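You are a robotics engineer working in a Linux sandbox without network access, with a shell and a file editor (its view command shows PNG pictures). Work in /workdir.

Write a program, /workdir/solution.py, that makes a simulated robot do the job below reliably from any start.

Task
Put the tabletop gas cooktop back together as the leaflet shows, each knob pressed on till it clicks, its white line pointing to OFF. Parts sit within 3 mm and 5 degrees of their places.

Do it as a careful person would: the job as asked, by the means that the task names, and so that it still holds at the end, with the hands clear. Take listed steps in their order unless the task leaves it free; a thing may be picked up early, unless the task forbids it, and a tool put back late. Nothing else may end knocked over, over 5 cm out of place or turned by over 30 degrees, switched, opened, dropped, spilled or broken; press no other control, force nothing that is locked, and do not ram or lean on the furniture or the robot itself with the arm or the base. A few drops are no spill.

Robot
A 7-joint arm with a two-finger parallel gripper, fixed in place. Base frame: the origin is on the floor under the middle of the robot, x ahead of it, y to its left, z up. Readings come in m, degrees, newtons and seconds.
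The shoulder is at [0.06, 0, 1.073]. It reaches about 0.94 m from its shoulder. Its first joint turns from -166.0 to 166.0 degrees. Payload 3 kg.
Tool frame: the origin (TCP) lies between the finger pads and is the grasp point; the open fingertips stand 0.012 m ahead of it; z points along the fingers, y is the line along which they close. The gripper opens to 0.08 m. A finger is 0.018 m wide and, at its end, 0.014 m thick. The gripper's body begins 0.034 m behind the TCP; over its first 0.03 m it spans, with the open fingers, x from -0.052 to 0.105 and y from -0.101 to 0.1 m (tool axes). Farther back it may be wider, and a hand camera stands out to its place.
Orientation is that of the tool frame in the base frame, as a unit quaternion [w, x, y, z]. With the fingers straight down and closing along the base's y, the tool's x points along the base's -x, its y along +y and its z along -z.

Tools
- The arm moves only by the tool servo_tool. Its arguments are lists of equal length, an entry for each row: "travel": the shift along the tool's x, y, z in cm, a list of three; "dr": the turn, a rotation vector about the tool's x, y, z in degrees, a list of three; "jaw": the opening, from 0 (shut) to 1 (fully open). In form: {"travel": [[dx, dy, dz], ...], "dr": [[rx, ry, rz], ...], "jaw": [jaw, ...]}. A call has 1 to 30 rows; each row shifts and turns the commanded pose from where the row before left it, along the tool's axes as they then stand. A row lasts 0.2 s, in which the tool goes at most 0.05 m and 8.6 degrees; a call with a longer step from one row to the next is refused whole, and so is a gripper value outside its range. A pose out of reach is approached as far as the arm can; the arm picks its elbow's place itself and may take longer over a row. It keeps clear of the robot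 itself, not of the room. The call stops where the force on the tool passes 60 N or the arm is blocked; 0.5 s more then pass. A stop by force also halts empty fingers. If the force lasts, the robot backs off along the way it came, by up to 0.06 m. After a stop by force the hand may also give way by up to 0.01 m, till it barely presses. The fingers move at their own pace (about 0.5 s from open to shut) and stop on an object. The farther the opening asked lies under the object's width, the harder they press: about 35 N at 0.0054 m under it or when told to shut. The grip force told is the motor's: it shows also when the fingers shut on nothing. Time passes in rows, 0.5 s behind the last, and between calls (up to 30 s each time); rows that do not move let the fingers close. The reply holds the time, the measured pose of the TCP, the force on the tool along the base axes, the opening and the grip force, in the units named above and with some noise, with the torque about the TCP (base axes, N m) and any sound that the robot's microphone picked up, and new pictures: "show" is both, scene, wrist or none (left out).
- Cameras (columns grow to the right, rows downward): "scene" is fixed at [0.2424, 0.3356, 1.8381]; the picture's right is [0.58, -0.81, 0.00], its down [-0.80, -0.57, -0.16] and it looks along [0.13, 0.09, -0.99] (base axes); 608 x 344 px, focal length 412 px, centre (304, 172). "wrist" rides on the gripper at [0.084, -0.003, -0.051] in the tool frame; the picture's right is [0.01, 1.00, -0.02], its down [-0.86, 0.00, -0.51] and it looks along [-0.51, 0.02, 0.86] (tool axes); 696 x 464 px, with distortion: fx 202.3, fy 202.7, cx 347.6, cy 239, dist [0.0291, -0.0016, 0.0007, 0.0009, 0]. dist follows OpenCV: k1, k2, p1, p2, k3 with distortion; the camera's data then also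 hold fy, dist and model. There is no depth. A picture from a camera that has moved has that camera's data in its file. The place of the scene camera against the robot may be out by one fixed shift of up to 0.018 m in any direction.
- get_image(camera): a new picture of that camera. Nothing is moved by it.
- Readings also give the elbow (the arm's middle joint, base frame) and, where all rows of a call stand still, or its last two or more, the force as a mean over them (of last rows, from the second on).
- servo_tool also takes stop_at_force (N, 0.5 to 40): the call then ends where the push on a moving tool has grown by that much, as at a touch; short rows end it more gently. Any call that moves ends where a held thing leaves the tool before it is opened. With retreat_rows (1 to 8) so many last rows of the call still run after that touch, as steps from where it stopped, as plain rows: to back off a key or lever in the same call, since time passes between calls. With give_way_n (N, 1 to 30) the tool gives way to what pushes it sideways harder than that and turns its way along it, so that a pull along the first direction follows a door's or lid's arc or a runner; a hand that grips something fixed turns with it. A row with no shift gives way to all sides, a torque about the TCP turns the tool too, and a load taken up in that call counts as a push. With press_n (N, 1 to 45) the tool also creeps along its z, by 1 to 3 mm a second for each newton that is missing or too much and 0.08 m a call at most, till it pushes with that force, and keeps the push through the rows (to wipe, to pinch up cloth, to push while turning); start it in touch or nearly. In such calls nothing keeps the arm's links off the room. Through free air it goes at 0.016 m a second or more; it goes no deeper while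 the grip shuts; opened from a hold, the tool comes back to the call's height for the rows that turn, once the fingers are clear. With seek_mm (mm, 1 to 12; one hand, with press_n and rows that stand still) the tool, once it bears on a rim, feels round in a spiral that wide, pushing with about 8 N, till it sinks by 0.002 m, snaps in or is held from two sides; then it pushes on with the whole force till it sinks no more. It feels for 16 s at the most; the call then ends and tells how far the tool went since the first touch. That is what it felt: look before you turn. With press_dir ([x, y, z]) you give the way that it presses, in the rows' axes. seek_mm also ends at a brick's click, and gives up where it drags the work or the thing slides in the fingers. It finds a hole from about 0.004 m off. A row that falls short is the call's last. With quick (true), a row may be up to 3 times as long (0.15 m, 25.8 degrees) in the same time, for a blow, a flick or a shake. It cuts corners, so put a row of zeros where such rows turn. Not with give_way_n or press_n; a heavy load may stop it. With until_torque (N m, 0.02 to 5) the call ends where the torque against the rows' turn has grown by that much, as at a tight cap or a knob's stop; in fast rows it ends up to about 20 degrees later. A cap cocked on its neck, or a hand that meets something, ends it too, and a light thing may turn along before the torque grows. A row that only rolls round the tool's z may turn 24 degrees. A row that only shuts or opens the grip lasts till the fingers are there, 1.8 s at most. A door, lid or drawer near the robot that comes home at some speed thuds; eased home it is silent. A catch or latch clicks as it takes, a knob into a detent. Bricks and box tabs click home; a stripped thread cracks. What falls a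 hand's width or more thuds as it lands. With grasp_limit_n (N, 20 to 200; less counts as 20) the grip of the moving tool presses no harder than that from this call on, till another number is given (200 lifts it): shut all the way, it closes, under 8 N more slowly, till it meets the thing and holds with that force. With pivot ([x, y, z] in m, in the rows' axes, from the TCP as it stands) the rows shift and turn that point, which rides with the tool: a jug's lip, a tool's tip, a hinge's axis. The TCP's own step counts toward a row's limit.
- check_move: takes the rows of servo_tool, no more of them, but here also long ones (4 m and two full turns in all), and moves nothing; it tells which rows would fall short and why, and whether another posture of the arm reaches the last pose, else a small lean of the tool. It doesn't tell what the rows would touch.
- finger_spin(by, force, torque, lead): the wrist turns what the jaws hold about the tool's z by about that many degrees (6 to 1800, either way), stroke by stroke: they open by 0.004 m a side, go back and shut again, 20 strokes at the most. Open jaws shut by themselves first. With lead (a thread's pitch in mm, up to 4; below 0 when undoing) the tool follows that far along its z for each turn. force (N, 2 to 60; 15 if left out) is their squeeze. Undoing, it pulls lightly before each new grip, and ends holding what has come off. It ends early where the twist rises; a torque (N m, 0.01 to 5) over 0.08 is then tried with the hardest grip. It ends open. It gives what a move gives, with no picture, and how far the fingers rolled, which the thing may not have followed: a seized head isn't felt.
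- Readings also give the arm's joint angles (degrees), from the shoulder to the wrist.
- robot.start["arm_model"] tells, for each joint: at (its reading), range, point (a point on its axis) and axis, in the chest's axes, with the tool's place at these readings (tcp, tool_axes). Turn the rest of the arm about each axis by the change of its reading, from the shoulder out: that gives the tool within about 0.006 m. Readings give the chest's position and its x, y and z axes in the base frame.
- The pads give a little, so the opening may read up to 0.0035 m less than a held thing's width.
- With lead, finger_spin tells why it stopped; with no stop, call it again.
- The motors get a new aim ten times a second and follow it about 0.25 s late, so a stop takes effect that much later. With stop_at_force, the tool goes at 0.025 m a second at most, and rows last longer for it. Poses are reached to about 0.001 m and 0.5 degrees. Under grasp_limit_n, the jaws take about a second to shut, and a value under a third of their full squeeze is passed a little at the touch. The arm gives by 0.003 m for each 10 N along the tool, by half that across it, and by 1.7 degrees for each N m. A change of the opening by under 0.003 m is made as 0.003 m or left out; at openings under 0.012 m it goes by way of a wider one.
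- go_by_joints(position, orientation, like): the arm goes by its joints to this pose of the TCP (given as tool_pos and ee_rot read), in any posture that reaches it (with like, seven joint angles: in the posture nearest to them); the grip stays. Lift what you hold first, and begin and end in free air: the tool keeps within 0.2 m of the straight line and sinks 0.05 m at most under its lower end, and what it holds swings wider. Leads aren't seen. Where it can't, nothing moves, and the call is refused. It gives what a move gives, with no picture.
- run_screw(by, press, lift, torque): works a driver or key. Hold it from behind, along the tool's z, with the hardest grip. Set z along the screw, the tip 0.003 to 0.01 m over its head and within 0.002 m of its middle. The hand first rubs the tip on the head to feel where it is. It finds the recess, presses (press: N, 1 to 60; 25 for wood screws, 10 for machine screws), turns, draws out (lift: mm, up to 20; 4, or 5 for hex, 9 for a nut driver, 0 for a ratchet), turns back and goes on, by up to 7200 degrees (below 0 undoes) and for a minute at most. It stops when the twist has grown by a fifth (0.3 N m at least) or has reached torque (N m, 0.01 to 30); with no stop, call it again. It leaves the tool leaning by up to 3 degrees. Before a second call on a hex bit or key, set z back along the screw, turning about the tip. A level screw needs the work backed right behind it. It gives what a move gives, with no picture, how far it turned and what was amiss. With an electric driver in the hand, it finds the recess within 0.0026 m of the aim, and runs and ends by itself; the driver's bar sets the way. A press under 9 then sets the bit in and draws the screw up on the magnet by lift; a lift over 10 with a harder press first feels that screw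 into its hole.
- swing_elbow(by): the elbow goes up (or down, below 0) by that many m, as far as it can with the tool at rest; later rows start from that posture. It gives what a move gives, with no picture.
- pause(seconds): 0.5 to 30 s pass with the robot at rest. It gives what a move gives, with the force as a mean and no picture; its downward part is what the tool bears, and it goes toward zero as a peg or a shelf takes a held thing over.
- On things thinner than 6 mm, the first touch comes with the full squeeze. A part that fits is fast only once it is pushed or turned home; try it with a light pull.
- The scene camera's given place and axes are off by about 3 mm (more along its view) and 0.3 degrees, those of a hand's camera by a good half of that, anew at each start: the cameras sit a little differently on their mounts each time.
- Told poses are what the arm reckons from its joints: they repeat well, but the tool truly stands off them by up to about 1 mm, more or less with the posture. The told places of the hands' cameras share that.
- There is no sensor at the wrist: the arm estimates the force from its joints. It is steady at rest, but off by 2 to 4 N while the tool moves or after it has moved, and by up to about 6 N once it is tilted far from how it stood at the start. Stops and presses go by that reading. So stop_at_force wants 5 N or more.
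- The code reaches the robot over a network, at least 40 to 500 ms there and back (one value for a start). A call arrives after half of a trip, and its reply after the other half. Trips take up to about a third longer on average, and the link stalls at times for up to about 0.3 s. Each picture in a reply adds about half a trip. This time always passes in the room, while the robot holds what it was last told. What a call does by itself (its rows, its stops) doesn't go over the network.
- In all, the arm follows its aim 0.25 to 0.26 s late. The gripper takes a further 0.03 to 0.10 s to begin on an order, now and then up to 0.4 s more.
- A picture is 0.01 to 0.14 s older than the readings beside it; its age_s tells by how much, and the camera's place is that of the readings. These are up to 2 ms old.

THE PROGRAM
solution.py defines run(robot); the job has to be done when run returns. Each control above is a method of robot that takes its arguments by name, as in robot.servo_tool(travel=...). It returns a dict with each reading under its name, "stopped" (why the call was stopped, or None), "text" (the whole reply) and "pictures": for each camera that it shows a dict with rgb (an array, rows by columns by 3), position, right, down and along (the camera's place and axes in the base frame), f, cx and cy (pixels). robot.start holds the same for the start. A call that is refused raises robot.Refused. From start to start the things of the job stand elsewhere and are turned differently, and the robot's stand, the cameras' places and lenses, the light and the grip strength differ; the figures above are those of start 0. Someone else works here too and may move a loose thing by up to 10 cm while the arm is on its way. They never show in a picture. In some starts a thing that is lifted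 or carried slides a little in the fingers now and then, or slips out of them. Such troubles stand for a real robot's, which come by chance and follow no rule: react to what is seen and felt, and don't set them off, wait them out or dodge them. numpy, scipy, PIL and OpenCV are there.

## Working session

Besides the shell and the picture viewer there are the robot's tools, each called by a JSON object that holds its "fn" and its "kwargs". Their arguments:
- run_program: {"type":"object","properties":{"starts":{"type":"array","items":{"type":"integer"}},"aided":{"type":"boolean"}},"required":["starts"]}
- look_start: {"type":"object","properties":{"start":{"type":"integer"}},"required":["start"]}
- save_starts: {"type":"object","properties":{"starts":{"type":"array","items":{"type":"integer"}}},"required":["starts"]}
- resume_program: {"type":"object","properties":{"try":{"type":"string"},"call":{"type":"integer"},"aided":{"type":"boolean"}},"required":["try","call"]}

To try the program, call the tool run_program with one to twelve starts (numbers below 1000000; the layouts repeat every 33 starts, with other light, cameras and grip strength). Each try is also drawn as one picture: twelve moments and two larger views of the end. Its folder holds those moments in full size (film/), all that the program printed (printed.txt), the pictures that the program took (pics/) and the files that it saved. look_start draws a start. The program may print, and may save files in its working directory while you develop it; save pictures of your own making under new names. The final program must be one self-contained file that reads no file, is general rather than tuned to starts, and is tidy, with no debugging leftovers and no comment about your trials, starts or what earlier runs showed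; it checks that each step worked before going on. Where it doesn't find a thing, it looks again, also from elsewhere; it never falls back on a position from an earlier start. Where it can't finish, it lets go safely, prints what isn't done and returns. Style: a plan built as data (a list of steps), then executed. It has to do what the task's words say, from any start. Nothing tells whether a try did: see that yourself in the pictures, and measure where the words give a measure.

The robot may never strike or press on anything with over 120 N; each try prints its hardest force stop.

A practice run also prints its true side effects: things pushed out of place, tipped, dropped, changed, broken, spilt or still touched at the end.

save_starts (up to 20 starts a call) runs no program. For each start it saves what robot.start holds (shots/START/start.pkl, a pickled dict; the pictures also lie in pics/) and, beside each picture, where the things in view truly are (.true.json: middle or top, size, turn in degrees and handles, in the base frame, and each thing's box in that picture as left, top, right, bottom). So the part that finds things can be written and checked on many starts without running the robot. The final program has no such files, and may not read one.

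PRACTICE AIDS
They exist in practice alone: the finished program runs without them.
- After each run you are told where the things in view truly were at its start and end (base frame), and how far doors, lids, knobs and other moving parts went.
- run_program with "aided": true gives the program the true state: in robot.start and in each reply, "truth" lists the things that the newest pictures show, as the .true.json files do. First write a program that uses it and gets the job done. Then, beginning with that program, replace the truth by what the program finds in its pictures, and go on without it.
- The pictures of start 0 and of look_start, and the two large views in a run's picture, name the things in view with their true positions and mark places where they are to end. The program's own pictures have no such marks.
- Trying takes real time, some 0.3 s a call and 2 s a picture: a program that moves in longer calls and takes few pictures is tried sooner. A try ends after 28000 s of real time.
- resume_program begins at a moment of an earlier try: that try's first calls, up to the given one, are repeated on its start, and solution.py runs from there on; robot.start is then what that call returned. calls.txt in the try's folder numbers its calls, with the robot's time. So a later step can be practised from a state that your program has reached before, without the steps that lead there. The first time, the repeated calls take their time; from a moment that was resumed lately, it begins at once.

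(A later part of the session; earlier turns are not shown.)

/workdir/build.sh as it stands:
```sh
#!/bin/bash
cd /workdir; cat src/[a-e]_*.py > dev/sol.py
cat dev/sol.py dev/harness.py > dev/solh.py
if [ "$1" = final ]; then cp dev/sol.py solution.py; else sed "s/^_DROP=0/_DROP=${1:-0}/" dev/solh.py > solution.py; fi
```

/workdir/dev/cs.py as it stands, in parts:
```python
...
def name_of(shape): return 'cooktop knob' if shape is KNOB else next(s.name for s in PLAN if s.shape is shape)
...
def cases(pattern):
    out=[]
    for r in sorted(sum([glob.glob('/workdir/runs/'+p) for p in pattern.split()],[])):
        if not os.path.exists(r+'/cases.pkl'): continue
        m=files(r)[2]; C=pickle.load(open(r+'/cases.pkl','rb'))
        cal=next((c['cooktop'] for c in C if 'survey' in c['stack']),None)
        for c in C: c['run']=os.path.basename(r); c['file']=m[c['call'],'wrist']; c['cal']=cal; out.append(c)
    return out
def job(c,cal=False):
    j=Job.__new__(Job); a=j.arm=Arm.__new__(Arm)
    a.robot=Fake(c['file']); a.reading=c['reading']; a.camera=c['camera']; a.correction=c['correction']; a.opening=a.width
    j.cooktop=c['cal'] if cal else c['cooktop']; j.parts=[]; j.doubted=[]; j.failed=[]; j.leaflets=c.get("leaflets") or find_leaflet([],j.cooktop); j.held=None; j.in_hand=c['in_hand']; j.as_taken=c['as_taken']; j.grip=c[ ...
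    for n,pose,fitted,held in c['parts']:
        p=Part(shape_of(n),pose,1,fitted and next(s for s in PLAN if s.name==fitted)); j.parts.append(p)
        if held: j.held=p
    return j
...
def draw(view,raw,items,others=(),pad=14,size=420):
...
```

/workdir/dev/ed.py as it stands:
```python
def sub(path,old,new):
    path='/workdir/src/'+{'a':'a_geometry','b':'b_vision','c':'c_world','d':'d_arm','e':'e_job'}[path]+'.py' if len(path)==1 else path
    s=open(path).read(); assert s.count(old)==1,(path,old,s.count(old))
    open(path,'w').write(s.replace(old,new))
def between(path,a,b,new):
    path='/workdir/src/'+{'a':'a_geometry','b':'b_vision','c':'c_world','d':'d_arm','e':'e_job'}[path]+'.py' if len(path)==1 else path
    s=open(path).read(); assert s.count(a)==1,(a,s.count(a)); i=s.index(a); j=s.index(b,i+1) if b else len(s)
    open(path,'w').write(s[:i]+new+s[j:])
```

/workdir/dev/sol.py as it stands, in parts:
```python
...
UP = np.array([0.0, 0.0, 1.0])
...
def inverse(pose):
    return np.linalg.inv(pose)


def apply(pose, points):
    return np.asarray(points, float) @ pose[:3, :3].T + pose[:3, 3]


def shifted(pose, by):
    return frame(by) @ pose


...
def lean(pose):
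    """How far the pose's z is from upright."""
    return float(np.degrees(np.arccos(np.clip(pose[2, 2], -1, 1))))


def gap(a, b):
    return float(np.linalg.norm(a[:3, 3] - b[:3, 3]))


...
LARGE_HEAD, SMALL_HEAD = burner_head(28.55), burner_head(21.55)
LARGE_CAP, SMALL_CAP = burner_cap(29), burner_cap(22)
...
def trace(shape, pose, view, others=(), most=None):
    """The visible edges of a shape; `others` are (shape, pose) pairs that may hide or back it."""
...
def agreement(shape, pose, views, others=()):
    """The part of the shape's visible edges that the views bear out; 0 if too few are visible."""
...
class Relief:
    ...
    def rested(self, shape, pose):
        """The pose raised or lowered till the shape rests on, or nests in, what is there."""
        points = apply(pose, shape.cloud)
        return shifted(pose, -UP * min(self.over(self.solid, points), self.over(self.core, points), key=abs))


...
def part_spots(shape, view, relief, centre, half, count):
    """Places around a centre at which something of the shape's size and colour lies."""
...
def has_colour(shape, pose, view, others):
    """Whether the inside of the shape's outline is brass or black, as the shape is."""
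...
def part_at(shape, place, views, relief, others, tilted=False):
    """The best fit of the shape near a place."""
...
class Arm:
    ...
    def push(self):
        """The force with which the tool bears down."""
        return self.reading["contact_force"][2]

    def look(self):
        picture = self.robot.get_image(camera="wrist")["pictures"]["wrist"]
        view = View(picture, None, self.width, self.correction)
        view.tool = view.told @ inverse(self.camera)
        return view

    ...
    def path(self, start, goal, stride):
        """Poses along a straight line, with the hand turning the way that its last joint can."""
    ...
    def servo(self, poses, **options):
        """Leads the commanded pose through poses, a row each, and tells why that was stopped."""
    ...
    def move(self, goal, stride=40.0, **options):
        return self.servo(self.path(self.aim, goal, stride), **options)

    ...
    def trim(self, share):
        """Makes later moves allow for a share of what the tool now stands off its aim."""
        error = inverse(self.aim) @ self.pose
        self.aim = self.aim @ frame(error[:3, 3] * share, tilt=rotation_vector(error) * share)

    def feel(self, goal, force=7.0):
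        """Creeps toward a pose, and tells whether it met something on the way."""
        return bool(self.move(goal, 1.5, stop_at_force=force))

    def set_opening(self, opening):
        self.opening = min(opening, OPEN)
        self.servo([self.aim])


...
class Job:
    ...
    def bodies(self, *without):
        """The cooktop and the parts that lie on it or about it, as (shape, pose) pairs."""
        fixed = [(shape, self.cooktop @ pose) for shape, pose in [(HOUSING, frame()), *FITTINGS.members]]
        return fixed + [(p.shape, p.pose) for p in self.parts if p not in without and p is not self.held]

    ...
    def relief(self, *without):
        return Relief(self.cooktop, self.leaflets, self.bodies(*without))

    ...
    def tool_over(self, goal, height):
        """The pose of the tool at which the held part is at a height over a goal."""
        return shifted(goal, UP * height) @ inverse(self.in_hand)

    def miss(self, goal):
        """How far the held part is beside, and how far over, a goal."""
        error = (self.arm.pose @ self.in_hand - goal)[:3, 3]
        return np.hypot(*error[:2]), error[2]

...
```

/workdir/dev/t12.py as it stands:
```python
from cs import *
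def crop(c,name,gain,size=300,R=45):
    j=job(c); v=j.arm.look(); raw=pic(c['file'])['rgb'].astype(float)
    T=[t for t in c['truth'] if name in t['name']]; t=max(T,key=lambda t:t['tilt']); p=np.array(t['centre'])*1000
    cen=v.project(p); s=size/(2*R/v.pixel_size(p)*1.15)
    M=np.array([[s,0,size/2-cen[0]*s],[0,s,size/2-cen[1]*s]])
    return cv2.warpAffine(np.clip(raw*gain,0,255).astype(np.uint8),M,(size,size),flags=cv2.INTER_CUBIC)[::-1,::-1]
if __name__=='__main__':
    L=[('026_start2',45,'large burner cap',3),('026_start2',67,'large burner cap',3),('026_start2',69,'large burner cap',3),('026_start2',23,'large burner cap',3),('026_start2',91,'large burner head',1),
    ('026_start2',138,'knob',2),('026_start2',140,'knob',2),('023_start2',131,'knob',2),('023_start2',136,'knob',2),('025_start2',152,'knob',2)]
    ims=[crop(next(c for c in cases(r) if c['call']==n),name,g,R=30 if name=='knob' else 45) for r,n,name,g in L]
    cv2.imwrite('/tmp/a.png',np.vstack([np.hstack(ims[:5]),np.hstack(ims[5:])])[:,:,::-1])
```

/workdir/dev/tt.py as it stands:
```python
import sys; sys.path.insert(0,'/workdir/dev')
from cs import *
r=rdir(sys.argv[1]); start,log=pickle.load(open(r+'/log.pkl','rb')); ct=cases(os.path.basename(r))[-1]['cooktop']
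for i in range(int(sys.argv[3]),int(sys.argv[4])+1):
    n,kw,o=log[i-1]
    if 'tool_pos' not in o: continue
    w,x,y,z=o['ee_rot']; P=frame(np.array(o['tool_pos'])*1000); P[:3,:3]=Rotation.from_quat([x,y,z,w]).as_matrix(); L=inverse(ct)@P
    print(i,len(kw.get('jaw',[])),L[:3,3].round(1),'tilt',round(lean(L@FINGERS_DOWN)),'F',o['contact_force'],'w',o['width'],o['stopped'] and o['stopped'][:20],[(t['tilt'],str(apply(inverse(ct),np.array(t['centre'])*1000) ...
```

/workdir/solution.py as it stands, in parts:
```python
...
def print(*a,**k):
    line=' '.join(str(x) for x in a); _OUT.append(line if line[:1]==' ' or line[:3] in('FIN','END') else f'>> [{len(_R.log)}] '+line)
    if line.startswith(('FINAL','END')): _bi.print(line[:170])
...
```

```bash
cd /workdir && grep -h 'press_home' runs/0{19,20,21,22,31,32}*/trace.txt | sed 's/.*press_home//' | awk '{s=""; for(i=1;i<=NF;i++){split($i,a,":"); if(a[1]<32) s=s" "$i}; print s}' | cut -c1-150; grep -l 'passed its limit' runs/*/trace.txt
```

```text
 27.4:2 27.2:9 26.4:13* 26.4:-1
 26.9:1 26.8:7 26.7:13 26.6:19 25.6:25* 25.6:-1
 29.1:0 28.6:7 28.5:15 28.4:22 27.4:25* 27.4:-1
 27.7:-1 27.6:5 27.5:12 27.4:19 27.3:26 26.5:31* 26.6:-2
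 27.1:2 27.0:9 26.9:15 26.8:22 25.7:28* 25.7:1
 26.5:2 26.4:8 26.3:14 26.3:21 26.1:28 25.3:32* 25.3:1
 28.7:1 28.5:7 28.3:14 27.3:17* 27.3:3
 31.8:5 31.6:12 30.6:14* 30.6:0
 29.6:3 29.5:9 29.5:15 29.1:22 27.4:24 25.0:26* 25.1:1
 27.8:0 27.6:6 27.5:14 27.4:20 23.8:17* 23.8:0
 27.5:0 27.4:6 27.3:13 27.2:19 27.2:26 27.1:33 27.0:39 26.1:39* 26.1:2
 28.1:2 28.1:9 28.0:15 28.0:21 27.9:28 27.9:34 27.8:40 27.0:39* 27.0:-1
 27.9:-1 27.8:6 27.7:12 27.7:19 27.6:25 27.6:32 27.5:38 27.4:41 27.3:45 26.4:46* 26.5:0
 27.7:1 27.4:8 27.4:14 27.3:21 27.3:29 27.2:35 27.2:42 27.1:44 26.2:48* 26.3:1
 27.4:4 27.3:11 27.3:18 27.2:25 27.2:31 27.1:38 27.1:42 27.1:45 27.0:47 26.1:50* 26.1:2
 30.9:1 28.1:2 27.3:7 27.2:14 26.1:20* 26.1:2
 28.5:3 28.4:8 28.3:14 27.6:19* 27.6:1
 28.2:0 28.0:6 27.9:12 27.9:20 27.8:27 27.8:34 27.7:42 26.8:47* 26.8:1
 27.4:1 27.4:8 27.3:15 27.2:21 27.2:27 27.2:33 27.1:41 26.3:46* 26.4:0
 28.0:0 27.9:7 27.8:14 27.8:20 27.7:27 27.6:34 27.4:40 26.4:40* 26.4:2
 28.0:1 27.9:6 27.8:12 27.7:18 27.6:26 27.6:31 27.6:35 26.5:41* 26.5:0
 -0.3:0 28.8:-0 28.4:7 27.3:12* 27.3:2
 -0.8:0 30.5:4 29.4:10* 29.4:3
 -25.7:0 -25.6:0 -0.8:2 26.6:0* 26.6:-0
 -1.0:1 28.0:0 27.8:8 26.6:13* 26.6:3
 29.1:1 29.3:7 29.2:15 29.2:21 29.1:28 29.1:35 28.8:42 27.7:44* 27.7:-1
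 28.2:1 28.1:6 28.1:13 28.0:20 27.9:27 27.8:34 27.7:40 27.7:43 26.7:46* 26.7:-1
 29.4:2 29.3:8 29.3:14 29.2:21 29.2:27 29.1:33 29.1:40 29.0:42 27.8:44* 27.8:1
 27.9:2 27.8:7 27.7:13 27.7:19 27.6:25 27.6:31 26.4:36* 26.5:3
 -1.0:-2 27.5:2 27.3:7 26.3:14* 26.3:2
 29.7:2 29.6:8 29.5:16 28.9:22* 29.0:4

 26.9:1 26.9:6 26.9:12 26.9:18 26.9:24 26.8:30 26.8:36 26.7:42 26.7:44 25.8:44* 25.8:-0
 28.7:1 28.6:6 28.3:11 28.2:17 28.2:23 28.1:29 28.1:34 28.0:40 28.0:42 27.1:45* 27.2:0
 28.7:2 28.6:7 28.5:12 28.5:18 28.4:23 28.3:29 28.2:35 28.1:40 27.3:41* 27.4:3
 28.3:0 28.2:6 28.1:12 28.1:17 28.0:23 28.0:30 27.9:34 26.9:38* 26.9:-0
 28.2:5 28.1:10 28.0:14 26.8:20* 26.8:2
 29.4:1 29.3:8 29.2:15 29.2:21 28.0:27* 28.0:4
 30.1:1 30.0:7 29.9:13 29.8:20 29.8:27 28.7:32* 28.7:2
 29.3:-1 29.2:5 29.1:12 29.1:19 29.0:24 28.9:31 28.8:37 23.9:34* 24.0:-1
 29.9:0 29.8:6 29.7:12 29.3:18 29.1:24 28.9:28 28.7:35 24.2:1* 24.2:1
 31.0:6 30.9:12 30.9:19 30.8:25 29.5:29 29.2:33 28.9:39 28.8:42 24.3:1* 24.3:5
 31.6:0 31.5:6 31.4:12 31.3:18 30.9:24 29.7:27* 29.8:0
 29.3:3 29.2:8 29.2:13 29.1:19 27.9:23* 28.0:3
 30.6:3 30.5:9 30.4:15 30.4:20 30.3:26 30.3:30 29.3:34* 29.3:-1
 28.5:1 28.3:7 28.2:14 27.2:18* 27.2:-0
 -0.4:1 28.0:3 27.8:10 26.8:14* 26.8:1
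 28.3:2 28.2:8 28.0:16 27.9:22 27.1:26* 27.2:2
 -24.5:0 -0.7:-2 27.4:1* 27.4:0
runs/032_start70/trace.txt
runs/032_start72/trace.txt
```

```bash
cd /workdir && grep -E 'press_home.*:(4[6-9]|50)\*' runs/0{19,20,21,22}*/trace.txt | cut -c1-170; cat > dev/press_test.py <<'E'
import numpy as np
MODE='skirt'
def run(robot):
    def go(n,mm,jaw,**k):
        r=robot.servo_tool(travel=[[0,0,mm/10]]*n,dr=[[0,0,0]]*n,jaw=[jaw]*n,**k)
        print(n,mm,round(r['tool_pos'][2]*1000,1),r['contact_force'],r['width'],[l[:75] for l in r['text'].split('\n') if l.startswith(('heard','stopped'))])
        return r
    if MODE=='skirt':
        go(1,0,17/80); go(8,1,17/80,stop_at_force=6); go(1,0,0)
    if MODE=='top':
        go(1,0,19/80); go(4,-5,19/80); go(1,0,0); go(15,1,0,stop_at_force=6)
    go(30,0.8,0)
E
cp dev/press_test.py solution.py; python dev/tt.py 032_start70 'knob' 331 334
```

```text
runs/020_start15/trace.txt:  [266 t=372 cpu=0.0] press_home 41.7:-2 27.9:-1 27.8:6 27.7:12 27.7:19 27.6:25 27.6:32 27.5:38 27.4:41 27.3:45 26.4:46* 26.5:0
runs/020_start16/trace.txt:  [248 t=371 cpu=0.0] press_home 41.7:-0 38.3:0 27.7:1 27.4:8 27.4:14 27.3:21 27.3:29 27.2:35 27.2:42 27.1:44 26.2:48* 26.3:1
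runs/020_start16/trace.txt:  [282 t=421 cpu=0.0] press_home 40.4:-0 27.4:4 27.3:11 27.3:18 27.2:25 27.2:31 27.1:38 27.1:42 27.1:45 27.0:47 26.1:50* 26.1:2
runs/021_start15/trace.txt:  [257 t=350 cpu=0.0] press_home 46.8:-1 43.7:-2 28.2:0 28.0:6 27.9:12 27.9:20 27.8:27 27.8:34 27.7:42 26.8:47* 26.8:1
runs/021_start15/trace.txt:  [290 t=394 cpu=0.0] press_home 43.8:-1 40.7:-2 27.4:1 27.4:8 27.3:15 27.2:21 27.2:27 27.2:33 27.1:41 26.3:46* 26.4:0
runs/021_start21/trace.txt:  [268 t=360 cpu=0.0] press_home 40.7:-0 28.2:1 28.1:6 28.1:13 28.0:20 27.9:27 27.8:34 27.7:40 27.7:43 26.7:46* 26.7:-1
331 1 [-45.  -86.6  42.6] tilt 1 F [1.7, -0.9, 0.1] w 0.0122 None [(0, '[-44. -86.  31.]'), (15, '[ 466. -121.  -40.]')]
332 11 [-44.7 -87.1  29.3] tilt 0 F [-0.7, 0.7, -0.8] w 0.0122 stopped in row 11: t [(0, '[-45. -87.  17.]'), (15, '[ 466. -121.  -40.]')]
333 2 [-44.8 -87.   29.2] tilt 0 F [-2.5, -0.2, 5.3] w 0.0122 None [(0, '[-45. -87.  17.]'), (15, '[ 466. -121.  -40.]')]
334 2 [-45.  -87.   29.1] tilt 0 F [-4.9, -1.1, 12.0] w 0.0122 None [(0, '[-45. -87.  17.]'), (15, '[ 466. -121.  -40.]')]
```

{"fn": "resume_program", "kwargs": {"try": "032_start70", "call": 381}}

```text
start 70: the program ran to its end; ended at 629 s after 4 calls; force stops 0; side effects: hob knob is still touched; picture: runs/033_start70/film.png
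truly, at the start (base frame, m): large drip bowl middle [0.494, 0.497, 0.766], turned -79.0 degrees; large burner head middle [0.502, 0.313, 0.767], turned 23.0 degrees; large burner cap middle [0.526, 0.134, 0.764], turned -153.0 degrees; large pan support middle [0.666, 0.54, 0.783], turned -79.0 degrees; small drip bowl middle [0.595, -0.129, 0.766], turned 58.0 degrees; small burner head middle [0.538, 0.008, 0.767], turned 150.0 degrees; small burner cap middle [0.505, 0.219, 0.764], turned 60.0 degrees; small pan support middle [0.809, -0.205, 0.783], turned -158.0 degrees; cooktop knob middle [0.516, 0.621, 0.77], turned -11.0 degrees; cooktop knob middle [0.65, -0.268, 0.766], turned 101.0 degrees; cooktop board middle [0.644, 0.205, 0.753], turned -79.0 degrees; tabletop gas cooktop middle [0.689, 0.213, 0.79], turned -79.0 degrees
truly, at the end (base frame, m): large drip bowl middle [0.695, 0.321, 0.816], turned -113.0 degrees; large burner head middle [0.695, 0.322, 0.824], turned 109.0 degrees; large burner cap middle [0.695, 0.321, 0.835], turned 168.0 degrees; large pan support middle [0.696, 0.32, 0.833], turned 101.0 degrees; small drip bowl middle [0.737, 0.105, 0.816], turned 87.0 degrees; small burner head middle [0.737, 0.105, 0.824], turned 161.0 degrees; small burner cap middle [0.736, 0.106, 0.835], turned 85.0 degrees; small pan support middle [0.739, 0.104, 0.833], turned -170.0 degrees; cooktop knob middle [0.591, 0.241, 0.822], turned -79.0 degrees; cooktop knob middle [0.607, 0.152, 0.822], turned -80.0 degrees; cooktop board middle [0.644, 0.205, 0.753], turned -79.0 degrees; tabletop gas cooktop middle [0.689, 0.214, 0.79], turned -79.0 degrees; cooktop leaflet middle [0.95, 0.248, 0.881], turned -78.0 degrees
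1 0 836.0 [0.9, -0.8, -0.5] 0.0172 []
8 1 831.4 [0.8, -0.8, 0.1] 0.0172 ['stopped in row 8: the force on the tool changed by as much as was asked; th']
1 0 831.4 [1.0, -0.9, -0.3] 0.0124 []
30 0.8 830.1 [-18.3, -5.7, 49.6] 0.0124 ['heard: snap']
```

```bash
cd /workdir && sed -i 's/go(30,0.8,0)/go(30,0.87,0)/' dev/press_test.py && cp dev/press_test.py solution.py; sed -n 270,274p runs/020_start16/calls.txt | cut -c1-150
```

```text
270 405.7 s get_image
271 406.8 s servo_tool
272 409.5 s servo_tool
273 410.7 s servo_tool
274 411.8 s servo_tool
```

{"fn": "resume_program", "kwargs": {"try": "020_start16", "call": 272}}

```text
start 16: the program ran to its end; ended at 420 s after 4 calls; force stops 1, the hardest at 61 N; side effects: hob knob is still touched; picture: runs/034_start16/film.png
truly, at the start (base frame, m): large drip bowl middle [0.092, 0.65, 0.749], turned -43.0 degrees; large burner head middle [0.326, 0.385, 0.75], turned -27.0 degrees; large burner cap middle [0.153, 0.485, 0.748], turned -74.0 degrees; large pan support middle [0.205, 0.787, 0.766], turned -43.0 degrees; small drip bowl middle [0.616, 0.121, 0.749], turned 48.0 degrees; small burner head middle [0.404, 0.315, 0.75], turned 180.0 degrees; small burner cap middle [0.233, 0.454, 0.748], turned 166.0 degrees; small pan support middle [0.735, 0.363, 0.766], turned -50.0 degrees; cooktop knob middle [0.01, 0.731, 0.753], turned 179.0 degrees; cooktop knob middle [0.664, 0.269, 0.753], turned 26.0 degrees
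truly, at the end (base frame, m): large drip bowl middle [0.359, 0.629, 0.799], turned -58.0 degrees; large burner head middle [0.358, 0.629, 0.807], turned 65.0 degrees; large burner cap middle [0.358, 0.629, 0.819], turned 4.0 degrees; large pan support middle [0.359, 0.629, 0.816], turned -43.0 degrees; small drip bowl middle [0.52, 0.478, 0.799], turned 79.0 degrees; small burner head middle [0.52, 0.478, 0.807], turned -178.0 degrees; small burner cap middle [0.519, 0.478, 0.819], turned 180.0 degrees; small pan support middle [0.521, 0.478, 0.816], turned -133.0 degrees; cooktop knob middle [0.321, 0.501, 0.806], turned -43.0 degrees; cooktop knob middle [0.387, 0.439, 0.806], turned -43.0 degrees; cooktop board middle [0.386, 0.503, 0.736], turned -43.0 degrees; tabletop gas cooktop middle [0.417, 0.537, 0.773], turned -43.0 degrees; cooktop leaflet middle [0.604, 0.764, 0.865], turned -49.0 degrees
1 0 816.6 [1.4, -0.7, 0.6] 0.017 []
8 1 816.2 [1.9, -0.4, 0.8] 0.017 ['stopped in row 2: the force on the tool changed by as much as was asked; th']
1 0 816.3 [1.9, -0.4, 1.0] 0.0122 []
30 0.87 814.9 [-0.4, -4.0, 5.2] 0.0122 ['heard: snap', 'stopped in row 30: the force on the tool passed its limit at 61 N (the read']
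```

```bash
cd /workdir && sed "s/^MODE=.*/MODE='top'/" dev/press_test.py > solution.py
```

```text
(no output)
```

{"fn": "resume_program", "kwargs": {"try": "020_start16", "call": 272}}

```text
start 16: the program ran to its end; ended at 422 s after 5 calls; force stops 1, the hardest at 61 N; side effects: hob knob is still touched; picture: runs/035_start16/film.png
truly, at the start (base frame, m): large drip bowl middle [0.092, 0.65, 0.749], turned -43.0 degrees; large burner head middle [0.326, 0.385, 0.75], turned -27.0 degrees; large burner cap middle [0.153, 0.485, 0.748], turned -74.0 degrees; large pan support middle [0.205, 0.787, 0.766], turned -43.0 degrees; small drip bowl middle [0.616, 0.121, 0.749], turned 48.0 degrees; small burner head middle [0.404, 0.315, 0.75], turned 180.0 degrees; small burner cap middle [0.233, 0.454, 0.748], turned 166.0 degrees; small pan support middle [0.735, 0.363, 0.766], turned -50.0 degrees; cooktop knob middle [0.01, 0.731, 0.753], turned 179.0 degrees; cooktop knob middle [0.664, 0.269, 0.753], turned 26.0 degrees
truly, at the end (base frame, m): large drip bowl middle [0.359, 0.629, 0.799], turned -58.0 degrees; large burner head middle [0.358, 0.629, 0.807], turned 65.0 degrees; large burner cap middle [0.358, 0.629, 0.819], turned 4.0 degrees; large pan support middle [0.359, 0.629, 0.816], turned -43.0 degrees; small drip bowl middle [0.52, 0.478, 0.799], turned 79.0 degrees; small burner head middle [0.52, 0.478, 0.807], turned -178.0 degrees; small burner cap middle [0.519, 0.478, 0.819], turned 180.0 degrees; small pan support middle [0.521, 0.478, 0.816], turned -133.0 degrees; cooktop knob middle [0.321, 0.501, 0.806], turned -43.0 degrees; cooktop knob middle [0.387, 0.439, 0.806], turned -44.0 degrees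; cooktop board middle [0.386, 0.503, 0.736], turned -43.0 degrees; tabletop gas cooktop middle [0.417, 0.537, 0.773], turned -43.0 degrees; cooktop leaflet middle [0.604, 0.764, 0.865], turned -49.0 degrees
1 0 816.5 [1.4, -0.8, 0.6] 0.019 []
4 -5 836.8 [1.8, 0.4, 0.2] 0.019 []
1 0 836.8 [1.9, 0.3, 0.2] 0.0 []
15 1 832.3 [2.1, 0.9, 2.7] 0.0 ['stopped in row 8: the force on the tool changed by as much as was asked; th']
30 0.87 831.1 [2.3, 0.9, 2.3] 0.0 ['heard: snap', 'stopped in row 30: the force on the tool passed its limit at 61 N (the read']
```

```bash
cd /workdir && python - <<'E'
import sys; sys.path.insert(0,'dev')
from ed import *
between('e','''    def press_home(self, goal):''','''    # ------------------------------------------------------------------ checking''','''    def bear_on_skirt(self):
        """Takes a knob on its stem again, lower, so that the fingers can't skid down it under a push."""
        arm, pose = self.arm, self.arm.pose @ self.in_hand
        arm.set_opening(self.grip + 5)
        arm.move(shifted(arm.aim, -UP * 12), 1, stop_at_force=6)
        arm.set_opening(0)
        self.in_hand = self.as_taken = inverse(arm.pose) @ pose

    def press_home(self, goal):
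        """Puts the held knob on its stem and presses, a little harder each time, till it clicks."""
        arm, clicks, free = self.arm, self.arm.clicks, self.arm.push
        arm.feel(self.tool_over(goal, 0))
        if self.miss(goal)[1] > 5:
            arm.servo([arm.aim] * 3, press_n=10, seek_mm=3)
            arm.trim(1)
        on_stem = self.miss(goal)[1] < 5
        if on_stem and arm.clicks == clicks:
            self.bear_on_skirt()
        while on_stem and arm.clicks == clicks and arm.push < 56 and gap(arm.aim, arm.pose) < 40:
            if arm.move(shifted(arm.aim, -UP * (3 if arm.push - free < 38 else 1.5)), 1.6):
                break
        arm.move(shifted(arm.aim, UP * (arm.pose - arm.aim)[2, 3]), 5)
        return arm.clicks > clicks or on_stem and arm.feel(shifted(arm.aim, UP * 8), 6)

''')
E
./build.sh 0.5; sed -n '/\[200\]/,/\[280\]/p' runs/032_start80/trace.txt | grep -vE '^      (large|small|cook).*(support|knob)' | cut -c1-175; sed -n '/\[142\]/,/\[190 /p' runs/032_start70/trace.txt | grep 'large burner cap' | cut -c1-150 | head -20
```

```text
      [200] !!DROP small burner cap 2/8 [('[ 153. -187.  -43.]', 180)]
>> [200] small burner cap: the arm was stopped: injected drop
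  [204 t=260 cpu=0.4] measure small burner cap False 1.00 at [141.4 -77.6   0. ] yaw 38 lean 0.0 ERR [ 46.4 100.1  50.3] tilt 0.1/180
  [206 t=263 cpu=0.1] measure small burner cap True 1.00 at [ 153.6 -187.8  -34. ] yaw 29 lean 180.0 ERR [-0.1 -0.5  1.2] tilt 180.0/180
  [208 t=266 cpu=0.1] measure small burner cap True 0.98 at [ 153.7 -187.1  -34.5] yaw 29 lean 179.8 ERR [ 0.3 -0.   0.7] tilt 179.7/180
  [208 t=266 cpu=0.2] choose_grasp w=44 cost 51.0 fits=False at [-1.3  0.7 -0.9] twist -11 tilt 30 slack 340
  [211 t=271 cpu=0.1] measure small burner cap True 0.91 at [ 153.5 -186.8  -34.7] yaw 29 lean 179.8 ERR [0.4 0.3 0.5] tilt 179.8/180
  [216 t=277 cpu=0.0] check_hold w=42.9 score 0.78 d=[-5.2 -0.1  4. ] r=[-0.   0.5  0. ] ERR [5.9 2.9 0.1] tilt 179.7/180 at [ 157.  -181.7  -10.1] yaw 29 lean 179.7 !!SLIDE
  [220 t=285 cpu=0.0] check_hold w=42.9 score 0.92 d=[ 5.5  0.8 -4.7] r=[ 0. -0. -0.] ERR [ 0.6 -0.8  0.7] tilt 101.6/102 at [ 166.4 -183.3    5.5] yaw -101 lean 101.6 !!SLIDE
  [222] release at [ 165.9 -183.6  -25.4] yaw -101 lean 101.5 F [0.7, 2.7, 2.5]
  [228 t=297 cpu=0.1] measure small burner cap True 1.00 at [ 145.7 -166.4  -33.7] yaw -101 lean 179.9 ERR [-0.8 -0.1  1.5] tilt 179.9/180
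  [230 t=300 cpu=0.1] measure small burner cap True 0.91 at [ 146.1 -165.9  -35.4] yaw -101 lean 179.6 ERR [-0.2  0.2 -0.2] tilt 179.6/180
  [230 t=300 cpu=0.1] choose_grasp !!NO GRASP
>> [230] small burner cap: the hand can't get at it
  [233 t=304 cpu=0.1] measure small burner cap True 1.00 at [ 146.4 -166.2  -33.8] yaw -101 lean 179.9 ERR [-0.1 -0.3  1.4] tilt 179.9/180
  [235 t=307 cpu=0.1] measure small burner cap True 1.00 at [ 146.6 -166.1  -34.6] yaw -101 lean 179.8 ERR [ 0.2 -0.3  0.6] tilt 179.8/180
  [235 t=307 cpu=0.1] choose_grasp w=44 cost 46.0 fits=False at [ 2.2  0.6 -0.7] twist 173 tilt 48 slack 323
  [238 t=314 cpu=0.1] measure small burner cap True 0.99 at [ 146.8 -166.4  -34.1] yaw -101 lean 179.9 ERR [ 0.2 -0.7  1.1] tilt 179.9/180
  [243 t=320 cpu=0.0] check_hold w=42.7 score 1.00 d=[0.3 0.7 0.1] r=[-0.  0. -0.] ERR [-0.4 -0.9  1.3] tilt 179.8/180 at [ 147.4 -166.3   -8.9] yaw -101 lean 179.8
  [247 t=328 cpu=0.0] check_hold w=42.7 score 0.82 d=[-0.1 -0.   0.1] r=[ 0. -0.  0.] ERR [-0.2 -0.4  0.8] tilt 90.0/90 at [-109.7  -75.1   47. ] yaw -180 lean 90.0
  [249] release at [-110.7  -75.8   21.8] yaw 179 lean 90.3 F [-0.4, 1.2, 2.6]
  [254 t=338 cpu=0.4] measure small burner cap False 0.99 at [-110.7  -75.8   21.8] yaw 179 lean 90.3 ERR [-12.4   6.5   0.5] tilt 90.3/90
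  [256 t=344 cpu=0.6] measure small burner cap False 0.66 at [-104.3   -2.1   49.8] yaw 29 lean 8.6 ERR [27.9 60.8 36. ] tilt 8.6/90
  [258 t=351 cpu=0.4] measure small burner cap False 0.68 at [-103.4   60.6   28.1] yaw 88 lean 58.4 ERR [ 63.9 118.5  10.8] tilt 58.4/90
>> [258] small burner cap: it isn't where it was seen
  [260 t=358 cpu=0.4] measure small burner cap True 0.66 at [-79.5  44.2  48.9] yaw 52 lean 76.3 ERR [78.9 89.9 29.4] tilt 76.3/90
  [262 t=361 cpu=0.7] measure small burner cap False 0.66 at [-79.5  44.2  48.9] yaw 52 lean 76.3 ERR [78.9 89.9 29.4] tilt 76.3/90
  [264 t=364 cpu=0.4] measure small burner cap False 0.66 at [-79.5  44.2  48.9] yaw 52 lean 76.3 ERR [78.9 89.9 29.4] tilt 76.3/90
  [266 t=371 cpu=0.4] measure small burner cap False 0.67 at [-125.    61.    24.4] yaw 33 lean 45.6 ERR [ 42.  129.9   8.4] tilt 45.6/90
>> [266] small burner cap: it isn't where it was seen
  [268 t=378 cpu=0.5] measure small burner cap False 0.57 at [-128.    43.    46.4] yaw 128 lean 82.1 ERR [ 29.5 118.1  26.2] tilt 82.1/90
  [270 t=385 cpu=0.4] measure small burner cap True 0.62 at [-132.1   15.1   43.9] yaw -21 lean 93.5 ERR [ 7.8 94.8 22.2] tilt 93.5/90
  [272 t=388 cpu=0.6] measure small burner cap False 0.62 at [-132.1   15.1   43.9] yaw -21 lean 93.5 ERR [ 7.8 94.8 22.2] tilt 93.5/90
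  [274 t=390 cpu=0.4] measure small burner cap False 0.62 at [-132.1   15.1   43.9] yaw -21 lean 93.5 ERR [ 7.8 94.8 22.2] tilt 93.5/90
>> [274] small burner cap: it isn't where it was seen
  [276 t=397 cpu=0.5] measure small burner cap False 0.58 at [-74.   22.   41.4] yaw 16 lean 76.0 ERR [72.8 62.8 21.9] tilt 76.0/90
  [278 t=405 cpu=0.4] measure small burner cap False 0.61 at [90.8 47.8 26.1] yaw -91 lean 92.2 ERR [224.3   7.9   4.5] tilt 92.2/90
  [280 t=411 cpu=0.4] measure small burner cap False 0.61 at [88.1 47.5 52.8] yaw -67 lean 84.9 ERR [216.4  -4.7  32.1] tilt 84.9/90
>> [280] small burner cap: it isn't where it was seen
      [142] !!DROP large burner cap 4/9 [('[-19. -80.  12.]', 12)]
>> [142] large burner cap: the arm was stopped: injected drop
  [146 t=202 cpu=0.5] measure large burner cap False 0.98 at [-53.6 -36.4  17.7] yaw 106 lean 0.2 ERR [36.7 42.1 13.5] tilt 0.2/12
  [148 t=211 cpu=0.5] measure large burner cap False 0.55 at [-111.9   56.4   21.3] yaw 69 lean 28.1 ERR [120.3 118.2  16.3] tilt 28.1/12
  [150 t=219 cpu=0.5] measure large burner cap False 0.52 at [-92.9  46.4  42.6] yaw 75 lean 79.6 ERR [118.3  95.5  32.3] tilt 79.6/12
>> [150] large burner cap: it isn't where it was seen
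  [152 t=228 cpu=0.5] measure large burner cap True 0.65 at [-68.3  53.9  48.8] yaw -120 lean 85.3 ERR [115.5  75.3  37.7] tilt 85.3/12
  [154 t=231 cpu=0.9] measure large burner cap False 0.65 at [-68.3  53.9  48.8] yaw -120 lean 85.3 ERR [115.5  75.3  37.7] tilt 85.3/12
  [156 t=234 cpu=0.5] measure large burner cap True 0.61 at [-78.2  58.5  53. ] yaw -130 lean 87.2 ERR [117.9  84.2  41.7] tilt 87.2/12
  [158 t=237 cpu=0.8] measure large burner cap False 0.61 at [-78.2  58.5  53. ] yaw -130 lean 87.2 ERR [117.9  84.2  41.7] tilt 87.2/12
  [160 t=240 cpu=0.5] measure large burner cap False 0.61 at [-78.2  58.5  53. ] yaw -130 lean 87.2 ERR [117.9  84.2  41.7] tilt 87.2/12
>> [160] large burner cap: it isn't where it was seen
  [162 t=249 cpu=0.5] measure large burner cap False 0.50 at [-116.7   34.    54.5] yaw 145 lean 79.2 ERR [ 97.3 123.8  44.2] tilt 79.2/12
  [164 t=258 cpu=0.5] measure large burner cap False 0.53 at [-145.     8.    48.8] yaw 3 lean 75.2 ERR [ 65.3 133.1  39. ] tilt 75.2/12
  [166 t=266 cpu=0.5] measure large burner cap True 0.63 at [-149.8   31.3   55.3] yaw 167 lean 92.8 ERR [ 83.5 141.9  43.3] tilt 92.8/12
  [168 t=269 cpu=0.8] measure large burner cap False 0.63 at [-149.8   31.3   55.3] yaw 167 lean 92.8 ERR [ 83.5 141.9  43.3] tilt 92.8/12
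>> [168] large burner cap: it isn't where it was seen
  [170 t=272 cpu=0.5] measure large burner cap False 0.63 at [-149.8   31.3   55.3] yaw 167 lean 92.8 ERR [ 83.5 141.9  43.3] tilt 92.8/12
  [172 t=282 cpu=0.5] measure large burner cap False 0.57 at [-280.3  -26.4    9. ] yaw -78 lean 98.1 ERR [ 11.6 269.7  -3.8] tilt 98.2/12
>> [172] large burner cap: it isn't where it was seen
```

```bash
cd /workdir && cat > dev/t14.py <<'E'
from t12 import *
import time
ims=[]
for r,n,S_ in (('032_start70',146,LARGE_CAP),('032_start80',254,SMALL_CAP),('032_start76',177,SMALL_HEAD)):
    c=next(c for c in cases(r) if c['call']==n); j=job(c); v=j.arm.look()
    part=next(p for p in j.parts if p.shape is S_); j.parts.remove(part); rel,oth=j.relief(),j.bodies()
    t=next(t for t in c['truth'] if t['name']==name_of(S_)); tp=np.array(t['centre'])*1000
    spots=part_spots(S_,v,rel,part.pose[:3,3],(130,130),4); print(r,'true',apply(inverse(j.cooktop),tp),t['tilt'],[apply(inverse(j.cooktop),s) for s in spots])
    ims.append(crop(c,name_of(S_),1.3,400,50))
    for place in (tp,min(spots,key=lambda s:np.linalg.norm(s-tp))):
        for tilted in (False,True):
            b=part_at(S_,place,[v],rel,oth,tilted)
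            print('   ',tilted,round(lean(b.pose)),apply(inverse(j.cooktop)@b.pose,S_.middle),round(b.score,2),round(agreement(S_,b.pose,[v],oth),2),round(gap(b.pose,rel.rested(S_,b.pose)),1),has_colour(S_,b.pose,v,oth),round(trace(S_,b.pose,v,oth).share,2))
        ims.append(draw(v,pic(c['file'])['rgb'],[(S_,b.pose,(255,0,0))],oth,pad=24,size=400))
cv2.imwrite('/tmp/a.png',np.vstack([np.hstack(ims[i:i+3]) for i in (0,3,6)])[:,:,::-1])
E
cd dev && python t14.py
```

```text
032_start70 true [-19.01 -80.25  11.68] 12 [array([-75.11, 122.08, -50.  ]), array([-100.11,  -12.92,    0.  ]), array([-152.61,   17.08,    0.  ]), array([-65.11,  59.58,   0.  ])]
    False 11 [-19.22 -81.36  11.74] 0.71 0.75 0.0 True 1.0
    True 10 [-19.23 -81.37  11.64] 0.71 0.75 0.2 True 1.0
    False 0 [-91.51 -24.45  28.45] 0.16 0.16 0.3 True 1.0
    True 85 [-92.14  -3.2   44.67] 0.42 0.46 1.4 True 1.0
032_start80 true [-96.69 -67.4   21.27] 90 [array([-97.66, -65.33,   0.  ]), array([-262.66,   19.67,  -50.  ]), array([-150.16,   32.17,    0.  ]), array([ 42.34, -95.33,   0.  ])]
    False 0 [-96.25 -67.89   7.56] 0.15 0.15 0.0 True 1.0
    True 90 [-96.74 -62.75  21.34] 0.61 0.65 0.7 True 0.83
    False 0 [-93.87 -70.7    7.5 ] 0.15 0.15 0.1 True 1.0
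    True 90 [-96.75 -62.76  21.36] 0.6 0.64 0.6 True 0.83
032_start76 true [120.92 -40.24  12.51] 19 [array([121.72, -39.32,   0.  ]), array([271.72,  58.18, -50.  ]), array([ 61.72, -81.82,   0.  ]), array([249.22,  73.18, -50.  ])]
    False 18 [120.66 -41.4   12.78] 0.71 0.75 0.3 True 0.95
    True 168 [121.04 -43.26  20.59] 0.82 0.86 0.4 True 1.0
    False 18 [120.67 -41.42  12.8 ] 0.7 0.74 0.3 True 0.95
    True 163 [121.38 -43.73  20.87] 0.81 0.85 0.4 True 0.97
```

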